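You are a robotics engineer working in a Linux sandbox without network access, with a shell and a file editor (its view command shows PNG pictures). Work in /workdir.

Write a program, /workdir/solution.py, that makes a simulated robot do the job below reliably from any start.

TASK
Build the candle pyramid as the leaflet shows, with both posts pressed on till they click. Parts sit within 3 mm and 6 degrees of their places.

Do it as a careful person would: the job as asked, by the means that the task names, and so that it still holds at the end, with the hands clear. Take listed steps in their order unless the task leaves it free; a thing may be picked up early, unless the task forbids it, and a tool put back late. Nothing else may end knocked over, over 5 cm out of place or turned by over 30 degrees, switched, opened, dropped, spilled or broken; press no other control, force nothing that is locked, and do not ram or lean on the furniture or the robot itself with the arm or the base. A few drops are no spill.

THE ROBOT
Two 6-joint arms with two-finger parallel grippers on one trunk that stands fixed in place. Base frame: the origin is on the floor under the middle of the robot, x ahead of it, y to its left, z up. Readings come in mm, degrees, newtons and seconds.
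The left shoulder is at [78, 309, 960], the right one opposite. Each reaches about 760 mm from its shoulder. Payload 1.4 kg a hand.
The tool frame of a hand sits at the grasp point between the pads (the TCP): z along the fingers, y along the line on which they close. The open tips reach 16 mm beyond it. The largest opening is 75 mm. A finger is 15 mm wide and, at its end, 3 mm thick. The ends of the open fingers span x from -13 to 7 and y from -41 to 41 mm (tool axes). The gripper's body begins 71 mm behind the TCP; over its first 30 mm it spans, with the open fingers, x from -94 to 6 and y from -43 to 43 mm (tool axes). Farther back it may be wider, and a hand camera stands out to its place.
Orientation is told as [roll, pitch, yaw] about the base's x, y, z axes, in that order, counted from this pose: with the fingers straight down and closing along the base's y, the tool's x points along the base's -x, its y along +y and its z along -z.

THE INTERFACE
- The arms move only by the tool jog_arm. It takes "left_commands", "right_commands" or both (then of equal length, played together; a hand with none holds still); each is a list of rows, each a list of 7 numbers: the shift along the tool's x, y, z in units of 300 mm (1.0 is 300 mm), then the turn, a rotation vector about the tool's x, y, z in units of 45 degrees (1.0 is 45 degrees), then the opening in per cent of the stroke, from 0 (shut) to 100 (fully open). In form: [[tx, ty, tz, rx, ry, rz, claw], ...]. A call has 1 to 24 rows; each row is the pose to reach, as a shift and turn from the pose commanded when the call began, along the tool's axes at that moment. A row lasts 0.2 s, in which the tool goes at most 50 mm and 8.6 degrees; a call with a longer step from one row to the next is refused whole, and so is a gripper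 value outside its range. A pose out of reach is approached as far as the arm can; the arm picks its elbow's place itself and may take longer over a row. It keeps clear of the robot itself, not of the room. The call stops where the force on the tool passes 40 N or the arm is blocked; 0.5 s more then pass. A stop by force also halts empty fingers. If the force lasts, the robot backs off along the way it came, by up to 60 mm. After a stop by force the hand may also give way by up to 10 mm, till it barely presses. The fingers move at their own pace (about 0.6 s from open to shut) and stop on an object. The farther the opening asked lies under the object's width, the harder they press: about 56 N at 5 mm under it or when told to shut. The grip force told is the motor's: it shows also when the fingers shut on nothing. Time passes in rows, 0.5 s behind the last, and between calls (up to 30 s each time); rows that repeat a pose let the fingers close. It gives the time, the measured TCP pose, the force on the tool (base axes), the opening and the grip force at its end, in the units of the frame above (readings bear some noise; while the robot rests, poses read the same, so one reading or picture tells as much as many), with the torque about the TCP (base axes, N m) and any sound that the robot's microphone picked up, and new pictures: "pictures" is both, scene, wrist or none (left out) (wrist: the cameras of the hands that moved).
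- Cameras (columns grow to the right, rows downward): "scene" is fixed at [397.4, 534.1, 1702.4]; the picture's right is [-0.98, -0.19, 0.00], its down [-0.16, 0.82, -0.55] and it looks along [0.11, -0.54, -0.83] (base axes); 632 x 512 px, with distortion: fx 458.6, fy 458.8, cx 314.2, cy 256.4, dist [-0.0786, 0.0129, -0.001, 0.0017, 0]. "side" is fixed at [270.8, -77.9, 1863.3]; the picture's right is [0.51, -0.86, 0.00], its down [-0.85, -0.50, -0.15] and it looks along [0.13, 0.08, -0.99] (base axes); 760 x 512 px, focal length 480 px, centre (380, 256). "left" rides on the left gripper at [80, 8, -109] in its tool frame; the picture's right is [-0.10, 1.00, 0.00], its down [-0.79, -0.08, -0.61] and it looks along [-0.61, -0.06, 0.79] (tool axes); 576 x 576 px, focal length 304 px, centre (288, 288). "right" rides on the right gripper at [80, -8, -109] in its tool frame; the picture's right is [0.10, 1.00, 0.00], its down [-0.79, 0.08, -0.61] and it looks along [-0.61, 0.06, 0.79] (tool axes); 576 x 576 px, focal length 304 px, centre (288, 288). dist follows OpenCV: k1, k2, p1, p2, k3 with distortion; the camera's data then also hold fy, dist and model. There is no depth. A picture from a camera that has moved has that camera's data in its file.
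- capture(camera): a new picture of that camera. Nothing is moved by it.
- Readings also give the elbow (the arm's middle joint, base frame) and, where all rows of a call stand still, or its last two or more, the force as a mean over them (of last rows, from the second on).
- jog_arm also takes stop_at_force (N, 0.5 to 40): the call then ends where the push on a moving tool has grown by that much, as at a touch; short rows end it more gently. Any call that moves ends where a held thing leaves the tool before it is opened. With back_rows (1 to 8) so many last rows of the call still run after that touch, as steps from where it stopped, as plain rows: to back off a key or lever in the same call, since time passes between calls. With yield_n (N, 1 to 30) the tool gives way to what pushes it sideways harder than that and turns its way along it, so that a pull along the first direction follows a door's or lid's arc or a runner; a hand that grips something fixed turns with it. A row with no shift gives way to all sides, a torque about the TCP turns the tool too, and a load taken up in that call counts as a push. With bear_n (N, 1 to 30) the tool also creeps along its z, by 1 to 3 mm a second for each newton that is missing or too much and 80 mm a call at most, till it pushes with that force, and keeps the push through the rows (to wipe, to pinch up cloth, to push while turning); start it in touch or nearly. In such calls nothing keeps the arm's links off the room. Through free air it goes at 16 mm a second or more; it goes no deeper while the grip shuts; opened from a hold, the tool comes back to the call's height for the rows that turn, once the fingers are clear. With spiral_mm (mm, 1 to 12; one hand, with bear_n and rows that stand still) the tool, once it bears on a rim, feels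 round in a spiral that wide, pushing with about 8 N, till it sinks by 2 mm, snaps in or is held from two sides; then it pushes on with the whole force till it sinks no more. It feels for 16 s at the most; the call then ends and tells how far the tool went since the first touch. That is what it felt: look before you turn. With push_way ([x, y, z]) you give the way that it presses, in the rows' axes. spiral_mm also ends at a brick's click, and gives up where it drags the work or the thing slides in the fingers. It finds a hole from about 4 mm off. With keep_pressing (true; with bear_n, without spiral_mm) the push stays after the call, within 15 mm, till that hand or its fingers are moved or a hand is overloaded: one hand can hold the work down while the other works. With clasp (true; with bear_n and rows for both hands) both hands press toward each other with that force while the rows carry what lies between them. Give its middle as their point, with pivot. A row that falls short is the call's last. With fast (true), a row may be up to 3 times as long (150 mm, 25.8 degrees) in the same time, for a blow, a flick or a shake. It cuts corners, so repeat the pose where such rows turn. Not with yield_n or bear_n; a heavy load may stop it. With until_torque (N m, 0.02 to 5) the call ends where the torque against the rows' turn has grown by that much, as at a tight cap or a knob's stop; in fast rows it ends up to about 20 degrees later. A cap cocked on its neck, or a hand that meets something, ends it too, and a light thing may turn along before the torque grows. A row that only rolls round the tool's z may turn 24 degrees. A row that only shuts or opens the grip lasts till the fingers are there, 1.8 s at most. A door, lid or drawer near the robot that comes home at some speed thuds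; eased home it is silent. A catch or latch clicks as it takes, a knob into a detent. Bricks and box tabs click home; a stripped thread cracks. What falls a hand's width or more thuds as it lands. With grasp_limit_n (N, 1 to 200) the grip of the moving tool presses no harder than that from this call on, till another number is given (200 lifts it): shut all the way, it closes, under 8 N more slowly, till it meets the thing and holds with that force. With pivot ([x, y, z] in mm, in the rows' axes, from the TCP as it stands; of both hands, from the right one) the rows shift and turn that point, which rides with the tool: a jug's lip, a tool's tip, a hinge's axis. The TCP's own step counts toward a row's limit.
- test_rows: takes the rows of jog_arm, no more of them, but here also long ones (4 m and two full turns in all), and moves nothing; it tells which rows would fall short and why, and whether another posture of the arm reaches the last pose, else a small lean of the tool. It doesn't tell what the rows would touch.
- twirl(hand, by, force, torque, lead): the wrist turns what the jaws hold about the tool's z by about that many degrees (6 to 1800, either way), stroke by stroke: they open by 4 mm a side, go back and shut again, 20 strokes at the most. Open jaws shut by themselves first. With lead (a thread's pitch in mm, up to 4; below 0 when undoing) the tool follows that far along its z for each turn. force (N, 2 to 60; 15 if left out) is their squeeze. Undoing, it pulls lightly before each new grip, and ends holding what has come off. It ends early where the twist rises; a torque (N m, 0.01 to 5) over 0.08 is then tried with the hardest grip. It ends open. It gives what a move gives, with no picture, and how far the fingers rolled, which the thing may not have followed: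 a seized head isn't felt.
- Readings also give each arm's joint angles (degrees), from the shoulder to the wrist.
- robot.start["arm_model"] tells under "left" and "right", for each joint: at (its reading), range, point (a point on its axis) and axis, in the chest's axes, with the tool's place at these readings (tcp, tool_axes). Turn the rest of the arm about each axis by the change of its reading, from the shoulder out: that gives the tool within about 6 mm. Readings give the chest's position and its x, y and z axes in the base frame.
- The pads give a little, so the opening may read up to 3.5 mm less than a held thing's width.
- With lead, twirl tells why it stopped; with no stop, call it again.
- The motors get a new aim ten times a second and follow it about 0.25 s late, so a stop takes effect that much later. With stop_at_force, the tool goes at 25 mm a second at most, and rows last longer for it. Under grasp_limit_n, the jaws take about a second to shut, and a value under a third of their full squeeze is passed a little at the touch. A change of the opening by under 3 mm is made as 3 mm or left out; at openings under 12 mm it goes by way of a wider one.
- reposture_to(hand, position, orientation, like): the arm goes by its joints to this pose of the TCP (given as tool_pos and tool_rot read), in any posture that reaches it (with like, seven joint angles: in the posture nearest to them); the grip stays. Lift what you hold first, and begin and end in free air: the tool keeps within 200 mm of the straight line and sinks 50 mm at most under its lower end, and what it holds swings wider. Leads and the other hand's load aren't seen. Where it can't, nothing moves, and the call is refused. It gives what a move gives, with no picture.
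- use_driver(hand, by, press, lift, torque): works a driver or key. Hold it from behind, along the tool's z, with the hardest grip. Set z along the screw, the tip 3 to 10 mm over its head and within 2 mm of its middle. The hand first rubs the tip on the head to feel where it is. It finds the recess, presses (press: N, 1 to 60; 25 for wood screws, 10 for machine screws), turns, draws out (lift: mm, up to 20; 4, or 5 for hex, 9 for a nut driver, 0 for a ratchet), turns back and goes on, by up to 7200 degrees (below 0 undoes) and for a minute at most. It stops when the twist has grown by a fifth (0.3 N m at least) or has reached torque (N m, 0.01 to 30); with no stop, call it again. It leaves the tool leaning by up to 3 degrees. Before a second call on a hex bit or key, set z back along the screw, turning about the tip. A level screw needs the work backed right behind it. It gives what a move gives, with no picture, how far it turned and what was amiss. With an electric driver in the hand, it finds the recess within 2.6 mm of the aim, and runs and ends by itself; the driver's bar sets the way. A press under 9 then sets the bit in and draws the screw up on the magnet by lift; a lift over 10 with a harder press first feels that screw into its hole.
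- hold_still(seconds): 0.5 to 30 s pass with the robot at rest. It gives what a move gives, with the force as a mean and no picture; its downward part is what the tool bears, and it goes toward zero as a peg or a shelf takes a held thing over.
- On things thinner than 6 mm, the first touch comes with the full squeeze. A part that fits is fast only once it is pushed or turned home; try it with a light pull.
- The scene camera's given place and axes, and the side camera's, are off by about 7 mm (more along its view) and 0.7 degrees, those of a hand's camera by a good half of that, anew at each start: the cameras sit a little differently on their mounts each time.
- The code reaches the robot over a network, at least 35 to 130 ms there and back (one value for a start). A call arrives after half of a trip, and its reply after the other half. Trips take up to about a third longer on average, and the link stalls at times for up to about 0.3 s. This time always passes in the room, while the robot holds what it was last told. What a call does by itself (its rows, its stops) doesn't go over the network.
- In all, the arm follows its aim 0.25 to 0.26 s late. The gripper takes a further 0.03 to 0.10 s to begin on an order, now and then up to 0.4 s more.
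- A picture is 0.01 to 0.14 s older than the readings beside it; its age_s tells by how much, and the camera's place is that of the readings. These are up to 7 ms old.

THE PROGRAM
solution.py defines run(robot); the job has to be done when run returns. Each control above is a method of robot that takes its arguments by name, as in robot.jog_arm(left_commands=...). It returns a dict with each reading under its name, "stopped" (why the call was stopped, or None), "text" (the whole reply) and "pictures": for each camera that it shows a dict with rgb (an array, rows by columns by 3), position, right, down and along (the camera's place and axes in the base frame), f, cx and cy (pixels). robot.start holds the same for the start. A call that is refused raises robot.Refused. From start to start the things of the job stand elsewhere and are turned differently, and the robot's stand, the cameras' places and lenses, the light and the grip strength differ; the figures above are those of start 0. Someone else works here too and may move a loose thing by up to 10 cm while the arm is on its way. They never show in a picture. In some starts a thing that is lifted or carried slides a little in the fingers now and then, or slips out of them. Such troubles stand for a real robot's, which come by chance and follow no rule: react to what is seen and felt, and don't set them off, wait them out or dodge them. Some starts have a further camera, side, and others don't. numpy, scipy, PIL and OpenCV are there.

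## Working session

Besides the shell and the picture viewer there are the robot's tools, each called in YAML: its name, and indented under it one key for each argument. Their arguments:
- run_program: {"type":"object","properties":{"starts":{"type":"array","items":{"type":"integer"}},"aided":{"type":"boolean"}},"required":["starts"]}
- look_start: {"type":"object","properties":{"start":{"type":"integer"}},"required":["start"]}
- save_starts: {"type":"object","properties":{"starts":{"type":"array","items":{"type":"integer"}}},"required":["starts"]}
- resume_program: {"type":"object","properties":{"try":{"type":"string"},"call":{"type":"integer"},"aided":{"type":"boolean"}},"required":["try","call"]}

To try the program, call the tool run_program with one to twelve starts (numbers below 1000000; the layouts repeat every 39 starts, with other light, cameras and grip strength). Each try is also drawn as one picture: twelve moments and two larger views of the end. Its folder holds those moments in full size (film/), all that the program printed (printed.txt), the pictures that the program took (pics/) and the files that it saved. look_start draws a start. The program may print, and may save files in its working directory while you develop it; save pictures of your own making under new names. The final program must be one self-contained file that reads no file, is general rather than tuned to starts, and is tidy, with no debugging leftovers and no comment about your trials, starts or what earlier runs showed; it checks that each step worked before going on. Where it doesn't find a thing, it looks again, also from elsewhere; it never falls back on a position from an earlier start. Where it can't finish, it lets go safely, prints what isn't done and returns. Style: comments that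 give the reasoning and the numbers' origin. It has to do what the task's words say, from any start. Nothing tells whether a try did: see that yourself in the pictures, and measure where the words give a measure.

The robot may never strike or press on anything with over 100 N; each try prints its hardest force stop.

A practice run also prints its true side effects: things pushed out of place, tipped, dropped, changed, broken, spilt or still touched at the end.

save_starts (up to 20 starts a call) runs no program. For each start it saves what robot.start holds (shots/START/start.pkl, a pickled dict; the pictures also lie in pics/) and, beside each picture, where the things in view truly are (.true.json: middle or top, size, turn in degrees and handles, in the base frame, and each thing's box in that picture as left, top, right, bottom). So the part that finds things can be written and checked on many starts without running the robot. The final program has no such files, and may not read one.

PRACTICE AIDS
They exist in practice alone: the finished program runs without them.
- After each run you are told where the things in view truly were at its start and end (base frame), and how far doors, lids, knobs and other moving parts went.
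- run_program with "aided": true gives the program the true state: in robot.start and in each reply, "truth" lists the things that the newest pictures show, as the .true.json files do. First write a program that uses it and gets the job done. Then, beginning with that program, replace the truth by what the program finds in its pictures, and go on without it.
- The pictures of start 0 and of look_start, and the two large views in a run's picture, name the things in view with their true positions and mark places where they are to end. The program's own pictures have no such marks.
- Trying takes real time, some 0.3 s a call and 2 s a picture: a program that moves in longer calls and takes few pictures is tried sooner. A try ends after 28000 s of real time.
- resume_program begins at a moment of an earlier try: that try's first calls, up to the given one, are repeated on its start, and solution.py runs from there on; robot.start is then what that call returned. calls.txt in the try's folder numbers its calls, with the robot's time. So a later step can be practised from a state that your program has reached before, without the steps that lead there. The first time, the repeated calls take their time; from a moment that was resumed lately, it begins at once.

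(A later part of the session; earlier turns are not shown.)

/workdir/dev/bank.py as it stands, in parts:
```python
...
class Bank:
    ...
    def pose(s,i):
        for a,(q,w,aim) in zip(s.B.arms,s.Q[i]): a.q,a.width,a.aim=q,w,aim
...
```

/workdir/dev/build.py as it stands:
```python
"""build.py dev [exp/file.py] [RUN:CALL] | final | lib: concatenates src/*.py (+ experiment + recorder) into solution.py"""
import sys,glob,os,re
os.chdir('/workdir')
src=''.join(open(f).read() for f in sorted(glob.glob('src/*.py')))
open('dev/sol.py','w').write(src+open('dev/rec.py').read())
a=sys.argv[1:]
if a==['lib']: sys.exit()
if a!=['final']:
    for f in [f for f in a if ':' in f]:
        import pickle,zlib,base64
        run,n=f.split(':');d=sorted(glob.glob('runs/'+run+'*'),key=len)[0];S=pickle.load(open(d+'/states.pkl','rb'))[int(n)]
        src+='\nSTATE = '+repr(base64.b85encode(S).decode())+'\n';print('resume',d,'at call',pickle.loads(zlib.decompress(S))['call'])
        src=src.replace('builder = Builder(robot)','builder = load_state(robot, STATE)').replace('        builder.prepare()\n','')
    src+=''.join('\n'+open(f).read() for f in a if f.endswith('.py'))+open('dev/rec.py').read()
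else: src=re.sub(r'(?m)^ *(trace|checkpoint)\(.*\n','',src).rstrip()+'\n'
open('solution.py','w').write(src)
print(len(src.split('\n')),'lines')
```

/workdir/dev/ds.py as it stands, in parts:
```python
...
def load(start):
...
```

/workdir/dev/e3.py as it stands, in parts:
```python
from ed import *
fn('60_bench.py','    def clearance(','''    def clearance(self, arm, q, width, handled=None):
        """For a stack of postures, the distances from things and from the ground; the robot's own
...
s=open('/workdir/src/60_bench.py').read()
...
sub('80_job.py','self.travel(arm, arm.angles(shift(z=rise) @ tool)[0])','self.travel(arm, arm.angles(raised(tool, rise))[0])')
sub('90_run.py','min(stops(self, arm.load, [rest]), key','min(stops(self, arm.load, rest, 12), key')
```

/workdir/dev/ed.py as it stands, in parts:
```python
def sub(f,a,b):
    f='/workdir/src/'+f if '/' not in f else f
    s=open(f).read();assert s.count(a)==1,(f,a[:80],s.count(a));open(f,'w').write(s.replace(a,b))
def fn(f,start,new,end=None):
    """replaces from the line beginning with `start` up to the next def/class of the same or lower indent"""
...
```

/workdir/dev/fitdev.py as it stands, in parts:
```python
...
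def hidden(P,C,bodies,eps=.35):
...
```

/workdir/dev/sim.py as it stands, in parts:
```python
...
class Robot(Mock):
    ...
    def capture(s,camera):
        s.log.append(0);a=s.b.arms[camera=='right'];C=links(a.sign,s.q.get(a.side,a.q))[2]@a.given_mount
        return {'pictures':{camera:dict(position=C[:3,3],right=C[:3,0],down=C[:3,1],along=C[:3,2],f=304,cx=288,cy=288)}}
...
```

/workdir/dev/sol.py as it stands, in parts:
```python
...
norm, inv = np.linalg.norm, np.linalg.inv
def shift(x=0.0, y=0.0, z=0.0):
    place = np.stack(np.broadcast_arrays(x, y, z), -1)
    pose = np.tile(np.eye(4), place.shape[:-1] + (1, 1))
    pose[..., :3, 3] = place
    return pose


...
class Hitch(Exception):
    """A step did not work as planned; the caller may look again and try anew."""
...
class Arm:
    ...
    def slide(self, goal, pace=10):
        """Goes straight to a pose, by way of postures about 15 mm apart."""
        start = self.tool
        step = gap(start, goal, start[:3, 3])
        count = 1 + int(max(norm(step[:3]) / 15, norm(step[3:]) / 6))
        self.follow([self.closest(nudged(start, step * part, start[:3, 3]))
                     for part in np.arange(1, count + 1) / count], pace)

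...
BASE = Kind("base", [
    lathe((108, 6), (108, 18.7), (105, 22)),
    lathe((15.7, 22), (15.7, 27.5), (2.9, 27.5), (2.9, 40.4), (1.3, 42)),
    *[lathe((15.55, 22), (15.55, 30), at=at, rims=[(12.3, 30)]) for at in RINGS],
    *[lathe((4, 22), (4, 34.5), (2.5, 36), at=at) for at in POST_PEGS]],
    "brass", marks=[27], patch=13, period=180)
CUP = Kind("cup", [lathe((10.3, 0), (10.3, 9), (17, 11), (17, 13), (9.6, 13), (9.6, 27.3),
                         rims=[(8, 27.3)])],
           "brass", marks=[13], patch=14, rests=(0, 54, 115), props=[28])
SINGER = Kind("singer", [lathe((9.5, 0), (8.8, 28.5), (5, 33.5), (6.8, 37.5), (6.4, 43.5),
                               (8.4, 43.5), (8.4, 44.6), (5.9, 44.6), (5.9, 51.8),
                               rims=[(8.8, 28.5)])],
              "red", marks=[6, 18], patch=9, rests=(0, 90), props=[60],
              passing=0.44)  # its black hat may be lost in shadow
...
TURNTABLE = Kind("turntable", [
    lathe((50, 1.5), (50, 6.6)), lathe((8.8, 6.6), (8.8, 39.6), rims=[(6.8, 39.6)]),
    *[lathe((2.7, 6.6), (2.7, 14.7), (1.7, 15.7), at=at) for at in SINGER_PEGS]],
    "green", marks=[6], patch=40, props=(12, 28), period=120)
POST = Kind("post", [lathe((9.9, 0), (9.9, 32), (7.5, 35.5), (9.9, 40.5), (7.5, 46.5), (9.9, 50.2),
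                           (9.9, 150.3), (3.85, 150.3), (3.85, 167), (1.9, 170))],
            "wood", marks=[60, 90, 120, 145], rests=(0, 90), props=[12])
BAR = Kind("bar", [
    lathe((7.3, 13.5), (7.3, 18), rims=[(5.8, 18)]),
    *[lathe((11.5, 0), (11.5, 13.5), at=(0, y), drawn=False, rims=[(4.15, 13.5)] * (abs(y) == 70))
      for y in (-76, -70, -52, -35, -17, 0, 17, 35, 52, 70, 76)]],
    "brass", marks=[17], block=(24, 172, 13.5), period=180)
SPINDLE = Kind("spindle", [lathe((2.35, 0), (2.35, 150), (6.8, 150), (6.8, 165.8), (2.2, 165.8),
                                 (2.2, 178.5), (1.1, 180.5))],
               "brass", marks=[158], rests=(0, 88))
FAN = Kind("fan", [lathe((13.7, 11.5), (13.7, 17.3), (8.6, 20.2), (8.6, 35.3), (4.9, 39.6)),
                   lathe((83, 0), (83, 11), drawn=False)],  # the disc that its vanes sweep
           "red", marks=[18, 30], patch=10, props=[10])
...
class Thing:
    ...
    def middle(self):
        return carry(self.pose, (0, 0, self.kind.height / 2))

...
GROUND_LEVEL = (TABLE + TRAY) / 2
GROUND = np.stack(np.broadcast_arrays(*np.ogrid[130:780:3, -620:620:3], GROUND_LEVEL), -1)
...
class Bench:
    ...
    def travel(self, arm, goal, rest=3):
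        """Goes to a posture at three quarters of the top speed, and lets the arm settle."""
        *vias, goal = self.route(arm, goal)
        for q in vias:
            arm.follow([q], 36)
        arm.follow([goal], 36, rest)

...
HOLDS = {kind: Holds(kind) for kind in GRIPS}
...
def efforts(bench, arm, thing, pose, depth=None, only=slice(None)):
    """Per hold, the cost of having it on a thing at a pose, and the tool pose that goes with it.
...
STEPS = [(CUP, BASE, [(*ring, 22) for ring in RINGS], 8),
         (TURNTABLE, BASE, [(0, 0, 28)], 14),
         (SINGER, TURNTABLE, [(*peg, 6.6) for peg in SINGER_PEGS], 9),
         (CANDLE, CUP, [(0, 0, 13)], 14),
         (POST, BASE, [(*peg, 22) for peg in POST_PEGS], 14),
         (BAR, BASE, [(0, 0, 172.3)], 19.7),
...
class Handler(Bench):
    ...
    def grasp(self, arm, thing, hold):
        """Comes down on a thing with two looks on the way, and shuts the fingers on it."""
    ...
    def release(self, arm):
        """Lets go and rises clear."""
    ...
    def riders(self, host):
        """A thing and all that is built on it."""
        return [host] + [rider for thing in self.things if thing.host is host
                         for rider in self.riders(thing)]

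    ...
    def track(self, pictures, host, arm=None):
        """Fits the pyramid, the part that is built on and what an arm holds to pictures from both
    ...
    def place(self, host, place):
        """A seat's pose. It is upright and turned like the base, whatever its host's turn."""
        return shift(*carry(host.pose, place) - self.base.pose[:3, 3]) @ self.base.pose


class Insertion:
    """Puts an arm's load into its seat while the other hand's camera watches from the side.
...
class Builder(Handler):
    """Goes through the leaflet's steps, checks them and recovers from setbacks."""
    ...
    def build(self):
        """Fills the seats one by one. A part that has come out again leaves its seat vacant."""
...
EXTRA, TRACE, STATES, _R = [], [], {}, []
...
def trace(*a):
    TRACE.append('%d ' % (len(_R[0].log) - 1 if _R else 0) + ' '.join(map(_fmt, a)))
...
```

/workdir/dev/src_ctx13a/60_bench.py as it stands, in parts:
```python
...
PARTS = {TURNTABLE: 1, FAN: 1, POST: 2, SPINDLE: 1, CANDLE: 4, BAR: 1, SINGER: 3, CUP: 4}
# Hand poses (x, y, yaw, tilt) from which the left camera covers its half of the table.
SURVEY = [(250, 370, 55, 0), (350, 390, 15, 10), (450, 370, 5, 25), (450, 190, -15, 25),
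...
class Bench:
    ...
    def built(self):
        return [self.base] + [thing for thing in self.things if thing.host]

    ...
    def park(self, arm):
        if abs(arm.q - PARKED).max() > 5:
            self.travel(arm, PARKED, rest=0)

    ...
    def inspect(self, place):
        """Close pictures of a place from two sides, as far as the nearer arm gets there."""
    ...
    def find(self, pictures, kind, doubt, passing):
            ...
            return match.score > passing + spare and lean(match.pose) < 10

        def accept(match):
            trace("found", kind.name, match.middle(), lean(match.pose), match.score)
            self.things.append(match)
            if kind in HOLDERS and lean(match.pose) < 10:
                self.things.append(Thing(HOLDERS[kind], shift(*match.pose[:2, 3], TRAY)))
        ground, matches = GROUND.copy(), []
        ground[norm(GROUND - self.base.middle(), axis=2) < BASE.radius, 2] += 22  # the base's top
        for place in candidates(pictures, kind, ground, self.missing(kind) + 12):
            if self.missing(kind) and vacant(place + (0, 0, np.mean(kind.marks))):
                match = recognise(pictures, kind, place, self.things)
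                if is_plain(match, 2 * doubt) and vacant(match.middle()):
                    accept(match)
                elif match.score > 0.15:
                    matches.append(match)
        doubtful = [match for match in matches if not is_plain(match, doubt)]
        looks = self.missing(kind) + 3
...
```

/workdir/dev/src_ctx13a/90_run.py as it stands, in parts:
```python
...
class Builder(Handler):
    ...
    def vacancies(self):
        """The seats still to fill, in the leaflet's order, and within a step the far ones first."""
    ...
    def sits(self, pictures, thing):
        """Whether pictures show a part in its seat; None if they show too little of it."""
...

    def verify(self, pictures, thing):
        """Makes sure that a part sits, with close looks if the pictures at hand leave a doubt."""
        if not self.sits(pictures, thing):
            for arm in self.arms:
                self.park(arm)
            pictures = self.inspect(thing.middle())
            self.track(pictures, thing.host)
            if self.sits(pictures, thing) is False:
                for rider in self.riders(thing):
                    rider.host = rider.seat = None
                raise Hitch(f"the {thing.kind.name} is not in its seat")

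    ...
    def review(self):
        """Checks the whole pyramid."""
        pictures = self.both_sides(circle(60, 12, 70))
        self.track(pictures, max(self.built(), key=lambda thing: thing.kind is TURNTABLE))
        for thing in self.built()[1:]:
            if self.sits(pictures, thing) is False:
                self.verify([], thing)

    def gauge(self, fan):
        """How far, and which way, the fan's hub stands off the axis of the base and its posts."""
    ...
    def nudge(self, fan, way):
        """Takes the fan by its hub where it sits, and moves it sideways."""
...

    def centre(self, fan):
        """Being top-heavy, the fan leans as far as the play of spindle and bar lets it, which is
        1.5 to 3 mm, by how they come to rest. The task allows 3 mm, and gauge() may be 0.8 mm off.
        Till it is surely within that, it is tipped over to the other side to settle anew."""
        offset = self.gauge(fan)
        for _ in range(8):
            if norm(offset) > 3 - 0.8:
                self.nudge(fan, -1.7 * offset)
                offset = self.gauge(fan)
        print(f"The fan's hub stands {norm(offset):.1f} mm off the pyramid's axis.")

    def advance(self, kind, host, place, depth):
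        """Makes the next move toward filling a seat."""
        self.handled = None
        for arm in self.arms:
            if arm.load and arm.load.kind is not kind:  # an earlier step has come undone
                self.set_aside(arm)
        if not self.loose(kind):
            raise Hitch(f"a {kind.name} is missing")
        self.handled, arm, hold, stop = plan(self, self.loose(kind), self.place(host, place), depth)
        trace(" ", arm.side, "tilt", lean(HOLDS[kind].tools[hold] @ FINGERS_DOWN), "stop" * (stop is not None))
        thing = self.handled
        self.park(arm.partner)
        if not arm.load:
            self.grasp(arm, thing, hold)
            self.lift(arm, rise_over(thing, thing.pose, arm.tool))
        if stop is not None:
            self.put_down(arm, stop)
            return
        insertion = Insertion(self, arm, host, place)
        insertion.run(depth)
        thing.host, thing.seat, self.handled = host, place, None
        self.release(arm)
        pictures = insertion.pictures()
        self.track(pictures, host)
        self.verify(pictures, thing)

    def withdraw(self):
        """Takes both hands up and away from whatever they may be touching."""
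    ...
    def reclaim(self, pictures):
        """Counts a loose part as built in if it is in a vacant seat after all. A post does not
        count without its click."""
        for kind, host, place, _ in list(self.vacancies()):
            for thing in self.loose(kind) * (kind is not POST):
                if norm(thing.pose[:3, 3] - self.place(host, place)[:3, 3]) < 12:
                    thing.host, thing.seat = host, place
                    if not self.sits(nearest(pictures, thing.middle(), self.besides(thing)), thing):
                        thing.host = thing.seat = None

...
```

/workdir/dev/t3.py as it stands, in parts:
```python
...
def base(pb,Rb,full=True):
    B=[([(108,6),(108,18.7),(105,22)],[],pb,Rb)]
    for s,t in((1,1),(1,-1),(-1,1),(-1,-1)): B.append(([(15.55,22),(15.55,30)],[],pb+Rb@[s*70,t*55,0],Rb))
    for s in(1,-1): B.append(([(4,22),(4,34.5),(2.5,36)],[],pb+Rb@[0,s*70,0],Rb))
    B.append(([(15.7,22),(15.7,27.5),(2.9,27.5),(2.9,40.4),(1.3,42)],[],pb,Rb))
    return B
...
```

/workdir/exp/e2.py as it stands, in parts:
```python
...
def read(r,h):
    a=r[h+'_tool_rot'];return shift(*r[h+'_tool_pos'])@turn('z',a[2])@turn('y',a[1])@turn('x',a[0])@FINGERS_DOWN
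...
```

```bash
cd /workdir/dev; cat ed.py; cat > /tmp/e1.py <<'E'
from ed import *
fn('90_run.py','    def verify(','''    def verify(self, pictures, wanted):
        """Makes sure that the parts built in still sit, as far as some pictures show them. Close
        looks settle a doubt; the wanted parts also get them if they are hidden."""
        verdicts = {thing: self.sits(pictures, thing) for thing in self.built()[1:]}
        for thing, verdict in verdicts.items():
            if verdict is False or verdict is None and thing in wanted:
                for arm in self.arms:
                    self.park(arm)
                pictures = self.inspect(thing.middle())
                self.track(pictures, thing.host)
                if self.sits(pictures, thing) is False:
                    for rider in self.riders(thing):
                        rider.host = rider.seat = None
                    raise Hitch(f"a {thing.kind.name} is not in its seat")
''')
sub('90_run.py','''        for thing in self.built()[1:]:
            if self.sits(pictures, thing) is False:
                self.verify([], thing)
''','''        self.verify(pictures, self.things)
''')
sub('90_run.py','''        self.verify(pictures, thing)

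    def withdraw''','''        self.verify(pictures, [thing])

    def withdraw''')
sub('90_run.py','in list(self.vacancies()):','in self.vacancies():')
fn('90_run.py','    def centre(','''    def centre(self, fan):
        """Being top-heavy, the fan leans as far as the play of spindle and bar lets it, which is
        1 to 3.3 mm, by how they come to rest. The task allows 3 mm, and gauge() may be 0.8 mm off.
        Till it is surely within that, it is tipped across the axis to settle anew: less far if it
        has overshot, farther if it has fallen back. As the tries run out, less is asked."""
        offset, share = self.gauge(fan), 1.1
        for allowed in 3 - np.linspace(0.9, 0.3, 16):
            if norm(offset) > allowed:
                self.nudge(fan, -share * offset)
                offset, before = self.gauge(fan), offset
                share = np.clip(share + (0.25 if offset @ before > 0 else -0.25), 0.4, 1.8)
        print(f"The fan's hub stands {norm(offset):.1f} mm off the pyramid's axis.")
''')
sub('60_bench.py','''        ground[norm(GROUND - self.base.middle(), axis=2) < BASE.radius, 2] += 22  # the base's top
''','''        for thing in self.built():  # a part may also have come to lie on these
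            if thing.kind in DECKS:
                on = norm(GROUND[..., :2] - thing.pose[:2, 3], axis=2) < thing.kind.radius
                ground[on, 2] = GROUND_LEVEL + DECKS[thing.kind]
''')
sub('60_bench.py','''# Hand poses (x, y, yaw, tilt)''','''DECKS = {BASE: 22, TURNTABLE: 34.6}  # how high their flat tops are over the table, once built
# Hand poses (x, y, yaw, tilt)''')
E
python /tmp/e1.py; cd ..; python dev/build.py lib; diff -r src dev/src_ctx13a; cat dev/sim.py dev/mock.py | head -150
```

```text
def sub(f,a,b):
    f='/workdir/src/'+f if '/' not in f else f
    s=open(f).read();assert s.count(a)==1,(f,a[:80],s.count(a));open(f,'w').write(s.replace(a,b))
def fn(f,start,new,end=None):
    """replaces from the line beginning with `start` up to the next def/class of the same or lower indent"""
    import re
    f='/workdir/src/'+f if '/' not in f else f
    L=open(f).read().split('\n');i=[k for k,l in enumerate(L) if l.startswith(start)];assert len(i)==1,(start,i);i=i[0]
    ind=len(start)-len(start.lstrip());j=i+1
    while j<len(L) and not (L[j].strip() and len(L[j])-len(L[j].lstrip())<=ind): j+=1
    while L[j-1].strip()=='' : j-=1
    L[i:j]=new.rstrip('\n').split('\n') if new else []
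    open(f,'w').write('\n'.join(L))
"""python sim.py N...: runs build() on a synthetic bench (layout N%39, seed N) with mock arms and mock vision."""
import os;os.environ['OPENBLAS_NUM_THREADS']='1'
import sys,pickle,json,glob,time,io,contextlib,sol
from sol import *
from mock import Mock
cv2.setNumThreads(1);np.set_printoptions(precision=1,suppress=True,linewidth=200)
NAMES={'brass candle cup':CUP,'pyramid candle':CANDLE,'turntable':TURNTABLE,'carol singer':SINGER,'cross bar':BAR,'spindle':SPINDLE,'fan wheel':FAN,'pyramid base':BASE}
class Robot(Mock):
    def jog_arm(s,left_commands=None,right_commands=None,**k):
        a=s.b.arms[left_commands is None];R=np.array(left_commands or right_commands);D=shift(*R[:,:3].T*300);D[:,:3,:3]=Rotation.from_rotvec(R[:,3:6]*45,degrees=True).as_matrix()
        q=angles(a.sign,links(a.sign,a.aim)[2]@D)
        class N: links=staticmethod(lambda q:links(a.sign,q));load=None
        c,r=spheres(N,q,a.width);g=(slab_distance(c)-r).min()
        if g<3: trace('WARN guard %.0f'%g)
        s.thick=HOLDS[a.load.kind].widths[a.hold] if a.load else s.next if R[-1,6]==0 else 0
        return Mock.jog_arm(s,left_commands,right_commands)
    def capture(s,camera):
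        s.log.append(0);a=s.b.arms[camera=='right'];C=links(a.sign,s.q.get(a.side,a.q))[2]@a.given_mount
        return {'pictures':{camera:dict(position=C[:3,3],right=C[:3,0],down=C[:3,1],along=C[:3,2],f=304,cx=288,cy=288)}}
def pinit(s,arm,raw,arms,covers):
    s.covers=covers
    s.arm,s.focal,s.centre=arm,304,np.array([287.5,287.5]);s.postures={e:(e.q.copy(),e.width) for e in arms};s.tone=np.zeros((576,576,0));s.refresh()
Picture.__init__=pinit
def mfit(pictures,things,movers,others,*a):
    c=sys._getframe(1).f_code.co_name
    for t in things:
        t.score,t.seen=.6,200
        if c in('locate','sits','follow_load'):
            n=sum(len(p.edges(t,others)[0]) for p in pictures)
            if n<50: trace('WARN',c,t.kind.name,'seen',n)
    if things[-1].kind is FAN and len(things)>2:
        n=len(pictures[1].edges([t for t in things if t.kind is SPINDLE][0],others)[0])
        if n<20: trace('WARN spindle seen',n)
sol.fit=mfit;sol.snap=lambda *a,**k:0.5;Handler.find_turn=lambda *a:0;Builder.take_stock=lambda s,m:0;sol.checkpoint=lambda b,seat:trace('==',seat and seat[0].name);sol.PATIENCE=6
tk,pr=Handler.grasp,Arm.press
def take(s,a,t,h): s.robot.next=HOLDS[t.kind].widths[h];tk(s,a,t,h)
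def press(a,p,n): trace('strain',abs(a.strain(p,30)).max());a.sounds='snap'
Handler.grasp,Arm.press=take,press
def bench(n):
    rng=np.random.default_rng(n);T={}
    for f in glob.glob(f'/workdir/shots/{n%39}/pics/*.true.json'):
        for t in json.load(open(f))['things']: T[(t['name'],tuple(t['centre']))]=t
    R=Robot();R.start=pickle.load(open(f'/workdir/shots/{n%39}/start.pkl','rb'));B=R.b=Builder(R);sol._R[:]=[R]
    sp=np.array([t for t in T.values() if t['name']=='spindle'][0]['centre'][:2])
    d=GROUND[...,:2]-sp;tray=(d[...,0]>-255)&(d[...,0]<68)&((d[...,1]>-40)&(d[...,1]<207)|(d[...,1]>492)&(d[...,1]<737));B.floor=np.where(tray,TRAY,TABLE)
    for t in sorted(T.values(),key=lambda t:t['name']!='pyramid base'):
        k=NAMES[t['name']];c=np.array(t['centre'],float)
        if t['tilt']>15: P=turn('z',rng.uniform(0,360))@turn('y',t['tilt']);P=shift(*c-carry(P,(0,0,k.height/2)))@P
        else: P=shift(*c[:2],TRAY if t['foot_top_z'][0]>744 else TABLE)@turn('z',t['yaw']+90)
        B.things.append(Thing(k,P))
        if k in HOLDERS: B.things.append(Thing(HOLDERS[k],shift(*c[:2],TRAY)))
    B.things+=[Thing(POST,shift(*sp+(0,y),TRAY)) for y in(85,165)];B.base=B.things[0];B.unknown=0
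    rims=np.concatenate([t.middle()+circle(t.kind.radius+25,16) for t in B.things])
    among=cv2.fillConvexPoly(np.zeros(tray.shape,np.uint8),cv2.convexHull(np.int32(cell(rims)[::-1]).T),1)>0
    B.room=3*sum(distance_transform_edt(among&(d[...,0]>-300)&l) for l in(tray,~tray))
    B.wall=B.base.pose[1,3]-WALL;B.back=max(t.middle()[0]+t.kind.radius for t in B.things)
    for a in B.arms: a.q=a.aim=PARKED.copy();a.flaws[:]=0
    return B
def go(n):
    B=bench(n);sol.TRACE.clear();t=time.process_time();end='OK'
    with contextlib.redirect_stdout(io.StringIO()):
        try: B.build()
        except Hitch as h: end='FAIL'
        B.leave()
    o=[];k=None
    for l in sol.TRACE:
        w=l.split()
        if w[1]=='plan':
            if w[2]!=k: k=w[2];o.append('|'+k[:3])
            o.append('%.0f'%float(w[-1]))
        if 'tilt' in w: o[-1]+='*'*('stop' in w)+('(%.0f)'%float(w[3]) if k in('post','bar','spindle','fan') else '')
        if w[1]=='strain': o[-1]+='s%.0f'%float(w[2])
        if w[1] in('HITCH','WARN') and o[-1:]!=['<'+' '.join(w[2:])[:45]+'>']: o.append('<'+' '.join(w[2:])[:45]+'>')
    print(n,end,B.base.pose[:2,3].round(),round(bearing(B.base.pose[:,0])),' '.join(o),'calls',len(B.robot.log),'cpu',round(time.process_time()-t),flush=True);return B
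if __name__=='__main__':
    for n in sys.argv[1:]: go(int(n))
"""Smoke test: perfect arms, pictures drawn from nothing (blank) -> exercises the error paths."""
import sys,pickle,zlib,time;sys.path.insert(0,'/workdir/dev')
import sol;from sol import *
from replay import Fake
class Mock:
    class Refused(Exception): pass
    def __init__(s): s.log=[0];s.b=None;s.q={}
    def jog_arm(s,left_commands=None,right_commands=None,**k):
        s.log.append(0);a=s.b.arms[left_commands is None];T0=links(a.sign,a.aim)[2]
        for r in np.array(left_commands or right_commands):
            D=shift(*r[:3]*300);D[:3,:3]=Rotation.from_rotvec(r[3:6]*45,degrees=True).as_matrix()
            aim=angles(a.sign,T0@D)-BALANCE;q=s.q[a.side]=np.clip(s.q.get(a.side,a.q),aim-FRICTION,aim+FRICTION)
        T=links(a.sign,q)[2]
        e=Rotation.from_matrix((T@inv(FINGERS_DOWN))[:3,:3]).as_euler('xyz',degrees=True)
        s.last={'stopped':None,'text':'',a.side+'_tool_pos':T[:3,3],a.side+'_tool_rot':e,a.side+'_width':max(r[6]*.75,s.thick)}
        o=a.partner;T=links(o.sign,s.q.setdefault(o.side,o.q))[2]
        s.last.update({o.side+'_tool_pos':T[:3,3],o.side+'_tool_rot':Rotation.from_matrix((T@inv(FINGERS_DOWN))[:3,:3]).as_euler('xyz',degrees=True),o.side+'_width':o.width});return s.last
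    def reposture_to(s,hand,**k): return s.last
    def capture(s,camera):
        s.log.append(0);a=s.b.arms[camera=='right'];C=links(a.sign,s.q.get(a.side,a.q))[2]@a.given_mount
        return {'pictures':{camera:dict(rgb=np.random.randint(100,104,(576,576,3)).astype(np.uint8),position=C[:3,3],right=C[:3,0],down=C[:3,1],along=C[:3,2],f=304,cx=288,cy=288)}}
def old(path):
    S=pickle.load(open(path,'rb'));R=Mock();R.thick=0;R.b=load_state(R,zlib.compress(pickle.dumps(S)));sol._R[:]=[R];return R.b
if __name__=='__main__':
    b=old('/workdir/runs/021_start0/post.pkl');sol.PATIENCE=2;t=time.time()
    try: b.build()
    except Hitch as h: print('H',h)
    b.leave();print('\n'.join(sol.TRACE[:12]),time.time()-t)
    # vision always agrees
    def fit(pictures,things,movers,others,*a):
        for t in things: t.score,t.seen=.6,200
    sol.fit=fit;sol.snap=lambda *a:0.5;sol.TRACE.clear();sol.PATIENCE=3
    b=old('/workdir/runs/021_start0/cup.pkl');sq=Arm.squeeze;pr=Arm.press
    def squeeze(a,n): b.robot.thick=HOLDS[b.handled.kind].widths[0];sq(a,n);a.width=b.robot.thick=HOLDS[b.handled.kind].widths[H[0]]
    H=[0];tk=Handler.take
    def take(s,a,t,h): H[0]=h;tk(s,a,t,h)
    def press(a,*k): pr(a,*k);a.sounds='snap'
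    Arm.squeeze=squeeze;Handler.take=take;Arm.press=press
    try: b.build()
    except Hitch as h: print('H',h)
    b.leave();print(len(b.built()),'\n'.join(x for x in sol.TRACE if 'HITCH' in x),time.time()-t)
    b=old('/workdir/runs/021_start0/singer.pkl');t=b.handled=b.loose(SINGER)[0];_,a,h,st=plan(b,[t],b.place(*next(b.vacancies())[1:3]),9);b.take(a,t,h);b.leave();print(a.load,t.pose.round(1))Traceback (most recent call last):
  File "/tmp/e1.py", line 1, in <module>
    from ed import *
ModuleNotFoundError: No module named 'ed'
```

```bash
cd /workdir/dev; PYTHONPATH=. python /tmp/e1.py; cd ..; python dev/build.py lib; diff -r src dev/src_ctx13a; tail -20 dev/rec.py
```

```text
diff -r src/60_bench.py dev/src_ctx13a/60_bench.py
9d8
< DECKS = {BASE: 22, TURNTABLE: 34.6}  # how high their flat tops are over the table, once built
307,310c306
<         for thing in self.built():  # a part may also have come to lie on these
<             if thing.kind in DECKS:
<                 on = norm(GROUND[..., :2] - thing.pose[:2, 3], axis=2) < thing.kind.radius
<                 ground[on, 2] = GROUND_LEVEL + DECKS[thing.kind]
---
>         ground[norm(GROUND - self.base.middle(), axis=2) < BASE.radius, 2] += 22  # the base's top
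diff -r src/90_run.py dev/src_ctx13a/90_run.py
45,58c45,55
<     def verify(self, pictures, wanted):
<         """Makes sure that the parts built in still sit, as far as some pictures show them. Close
<         looks settle a doubt; the wanted parts also get them if they are hidden."""
<         verdicts = {thing: self.sits(pictures, thing) for thing in self.built()[1:]}
<         for thing, verdict in verdicts.items():
<             if verdict is False or verdict is None and thing in wanted:
<                 for arm in self.arms:
<                     self.park(arm)
<                 pictures = self.inspect(thing.middle())
<                 self.track(pictures, thing.host)
<                 if self.sits(pictures, thing) is False:
<                     for rider in self.riders(thing):
<                         rider.host = rider.seat = None
<                     raise Hitch(f"a {thing.kind.name} is not in its seat")
---
>     def verify(self, pictures, thing):
>         """Makes sure that a part sits, with close looks if the pictures at hand leave a doubt."""
>         if not self.sits(pictures, thing):
>             for arm in self.arms:
>                 self.park(arm)
>             pictures = self.inspect(thing.middle())
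>             self.track(pictures, thing.host)
>             if self.sits(pictures, thing) is False:
>                 for rider in self.riders(thing):
>                     rider.host = rider.seat = None
>                 raise Hitch(f"the {thing.kind.name} is not in its seat")
74c71,73
<         self.verify(pictures, self.things)
---
>         for thing in self.built()[1:]:
>             if self.sits(pictures, thing) is False:
>                 self.verify([], thing)
104,112c103,109
<         1 to 3.3 mm, by how they come to rest. The task allows 3 mm, and gauge() may be 0.8 mm off.
<         Till it is surely within that, it is tipped across the axis to settle anew: less far if it
<         has overshot, farther if it has fallen back. As the tries run out, less is asked."""
<         offset, share = self.gauge(fan), 1.1
<         for allowed in 3 - np.linspace(0.9, 0.3, 16):
<             if norm(offset) > allowed:
<                 self.nudge(fan, -share * offset)
<                 offset, before = self.gauge(fan), offset
<                 share = np.clip(share + (0.25 if offset @ before > 0 else -0.25), 0.4, 1.8)
---
>         1.5 to 3 mm, by how they come to rest. The task allows 3 mm, and gauge() may be 0.8 mm off.
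>         Till it is surely within that, it is tipped over to the other side to settle anew."""
>         offset = self.gauge(fan)
>         for _ in range(8):
>             if norm(offset) > 3 - 0.8:
>                 self.nudge(fan, -1.7 * offset)
>                 offset = self.gauge(fan)
139c136
<         self.verify(pictures, [thing])
---
>         self.verify(pictures, thing)
170c167
<         for kind, host, place, _ in self.vacancies():
---
>         for kind, host, place, _ in list(self.vacancies()):
    b.things = [Thing(kinds.get(t[:2]) or next(k for k in kinds.values() if k.name == t[0]), t[2]) for t in S['things']]; b.base = b.things[0]
    for t, r in zip(b.things, S['things']): t.score, t.host, t.seat = r[3], None if r[4] is None else b.things[r[4]], r[5]
    b.arms = []
    for d, l in zip(S['arms'], S['loads']):
        a = Arm.__new__(Arm); a.sounds, a.astray = '', False; vars(a).update(d); a.robot = robot; a.load = None if l is None else b.things[l]; b.arms.append(a)
    b.arms[0].partner, b.arms[1].partner = b.arms[::-1]
    b.vacated = []
    b.wall, b.back = b.base.pose[1, 3] - 615, np.inf; b.call0 = S['call']; b.unknown, b.tours, b.handled, b.aimed, b.failed = 0, 1, None, np.eye(4), []
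    for k, v in S.get('more', {}).items(): setattr(b, k, v)
    return b
def checkpoint(b, seat):
    idx = {id(t): i for i, t in enumerate(b.things)}; n = len(b.robot.log) - 1
    trace('==', seat and seat[0].name, 'call', n + getattr(b, 'call0', 0))
    late = _R and 't0' in vars(_R[0]) and (_time.time() - _R[0].t0 > LIMIT[0] or sum('HITCH' in t for t in TRACE) > LIMIT[1])
    STATES[n] = _zlib.compress(_pickle.dumps(dict(arms=[{k: v for k, v in vars(a).items() if k not in ('robot', 'load', 'partner')} for a in b.arms],
        loads=[idx.get(id(a.load)) for a in b.arms], floor=b.floor.astype(np.int16), room=np.minimum(b.room, 250).astype(np.uint8), call=n + getattr(b, 'call0', 0),
        things=[(t.kind.name, t.kind.height, t.pose, t.score, idx.get(id(t.host)), t.seat) for t in b.things],
        more={k: v for k, v in vars(b).items() if k not in ('robot', 'arms', 'things', 'base', 'floor', 'room', 'handled', 'call0')})))
    if late: raise TimeoutError('dev limit')
LIMIT = globals().get('LIMIT', (2000, 5))
```

```bash
cd /workdir; python - <<'E'
import json,glob
for n in (30,31,32,34,3,8,11,14,20,25):
    for f in glob.glob(f'shots/{n}/pics/*scene.true.json'):
        print(n,[ (t['centre'],t['yaw']) for t in json.load(open(f))['things'] if t['name']=='pyramid base'])
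E
cat > exp/sab.py <<'E'
LIMIT = (2700, 12)
SAB = []
_centre0, _pictures0, _run0 = Builder.centre, Insertion.pictures, run
def _centre(self, fan):
    rng = np.random.default_rng(int(self.base.pose[0, 3] * 100))
    def g(tag):
        o = self.gauge(fan)
        T = {t['name']: np.array(t['centre']) for r in self.robot.log[-12:] for t in r[2].get('truth', [])}
        trace('GAUGE', tag, o, norm(o), *[(T[n] - T['pyramid base'])[:2] * 1.0 if n in T and 'pyramid base' in T else None for n in ('fan wheel', 'cross bar', 'spindle')])
        return o
    o = g('first')
    for i in range(9):
        if _time.time() - _R[0].t0 > LIMIT[0] - 500: break
        if norm(o) < 1.9:
            a = rng.uniform(0, 7); self.nudge(fan, 4.5 * np.array([np.cos(a), np.sin(a), 0]) - o); o = g('spoil')
        share = (0.6, 1.0, 1.4)[(i + int(self.base.pose[0, 3])) % 3]
        self.nudge(fan, -o * share); o = g('fix%.1f' % share)
    _centre0(self, fan)
Builder.centre = _centre
def _pictures(self):
    b, arm = self.bench, self.arm
    built = [t for t in b.things if t.kind is SINGER and t.host]
    if sys._getframe(1).f_code.co_name == 'advance' and self.thing.kind is SINGER and len(built) == len(SAB) + 2:
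        rng = np.random.default_rng(int(b.base.pose[0, 3] * 100) + len(SAB)); SAB.append(1); q = arm.q.copy()
        C = [(efforts(b, arm, t, t.pose, 0)[0] + HOLDS[SINGER].costs, t) for t in built if t is not self.thing]
        c, t = min(C, key=lambda x: x[0].min()); host = t.host; t.host = None
        try:
            b.grasp(arm, t, c.argmin()); a = rng.uniform(0, 7); way = np.array([np.cos(a), np.sin(a), 0]); up, side = (10.5, 6) if len(SAB) == 1 else (14, 9)
            arm.slide(shift(z=up) @ arm.tool); arm.slide(shift(*way * side) @ arm.tool); b.release(arm); trace('SABOTAGE', t.middle(), way)
        finally: t.host = host; t.pose = b.place(t.host, t.seat)
        b.travel(arm, q)
        P = _pictures0(self); trace('TRUTH', *[(np.array(x['centre']) * 1.0, x['tilt']) for x in b.robot.capture(camera='scene')['truth'] if x['name'] == 'carol singer']); return P
    return _pictures0(self)
Insertion.pictures = _pictures
import sys
def run(robot):
    c = [t['centre'] for t in robot.start['truth'] if t['name'] == 'pyramid base'][0]
    early = min(norm(np.subtract(c[:2], x)) for x in EARLY) < 3
    STEPS[:] = [s for s in STEPS if s[0] in ((CUP, TURNTABLE, SINGER) if early else (TURNTABLE, POST, BAR, SPINDLE, FAN))]
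    if early: Builder.centre = lambda s, f: 0; Builder.build.__globals__['next'] = lambda it, d=None, n=next: n(it, d)
    _run0(robot)
E
```

```text
30 [([365.0, -37.0, 761.0], -89.0)]
31 [([521.0, 10.0, 761.0], -91.0)]
32 [([500.0, -36.0, 761.0], 175.0)]
34 [([428.0, 19.0, 761.0], -91.0)]
3 [([437.0, 15.0, 761.0], -96.0)]
8 [([486.0, 57.0, 761.0], -173.0)]
11 [([330.0, 58.0, 761.0], 83.0)]
14 [([523.0, 21.0, 761.0], -3.0)]
20 [([476.0, -69.0, 761.0], -90.0)]
25 [([386.0, 114.0, 761.0], -93.0)]
```

```bash
cd /workdir; python - <<'E'
s=open('exp/sab.py').read()
s=s.replace("; Builder.build.__globals__['next'] = lambda it, d=None, n=next: n(it, d)","")
s=s.replace("SAB = []\n","SAB = []\nEARLY = [(521, 10), (500, -36), (428, 19), (523, 21), (476, -69)]\n")
open('exp/sab.py','w').write(s)
import json,glob
for n in (3,30,8,12,17):
    for f in glob.glob(f'shots/{n}/pics/*scene.true.json'):
        print(n,[ (t['centre'],t['yaw']) for t in json.load(open(f))['things'] if t['name']=='pyramid base'])
E
python dev/build.py lib; cd dev; timeout 400 python sim.py 31 3 | cut -c1-700; cd ..; python dev/build.py dev exp/sab.py; python -c "import solution"
```

```text
3 [([437.0, 15.0, 761.0], -96.0)]
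30 [([365.0, -37.0, 761.0], -89.0)]
8 [([486.0, 57.0, 761.0], -173.0)]
12 [([454.0, 53.0, 761.0], -90.0)]
17 [([431.0, 113.0, 761.0], 7.0)]
31 OK [521.  10.] -1 |cup 2 1 1 1 |tur 0 |sin 2 1 <sits cup seen 12> 1 |can 1 <locate candle seen 46> <sits cup seen 8> 1 <locate candle seen 47> 0 <locate candle seen 48> 0 <locate candle seen 47> |pos 2(44)s23 <sits candle seen 26> <sits candle seen 43> <sits candle seen 6> <sits singer seen 0> 1(32)s15 <sits candle seen 22> |bar 4(28) <sits singer seen 7> |spi 3(52) <sits cup seen 44> <sits candle seen 0> <sits cup seen 0> <sits candle seen 30> <sits cup seen 0> <sits candle seen 0> <sits cup seen 0> <sits candle seen 2> <sits turntable seen 0> <sits singer seen 0> <sits post seen 31> |fan 1(40) <sits cup seen 20> <sits candle seen 28> <sits candle seen 0> <sits cup seen 0> <sits singer s
3 OK [437.  15.] -6 |cup 2 1 1 1 |tur 0 |sin 5 0 <sits cup seen 31> 1 |can 0 <locate candle seen 47> 0 <locate candle seen 46> <sits cup seen 0> 0 <sits candle seen 21> <sits cup seen 41> 0 <locate candle seen 48> <sits candle seen 49> |pos 1(32)s15 <sits candle seen 43> <sits candle seen 44> <sits cup seen 44> <sits candle seen 32> 0(12)s9 |bar 2(24) <sits cup seen 14> <sits candle seen 45> <sits cup seen 0> <sits turntable seen 48> <sits singer seen 0> |spi 2(44) <sits cup seen 0> <sits candle seen 6> <sits candle seen 4> <sits cup seen 0> <sits candle seen 0> <sits cup seen 0> <sits candle seen 0> <sits turntable seen 0> <sits singer seen 46> <sits singer seen 8> <sits singer seen 0> |fan
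2222 lines
```

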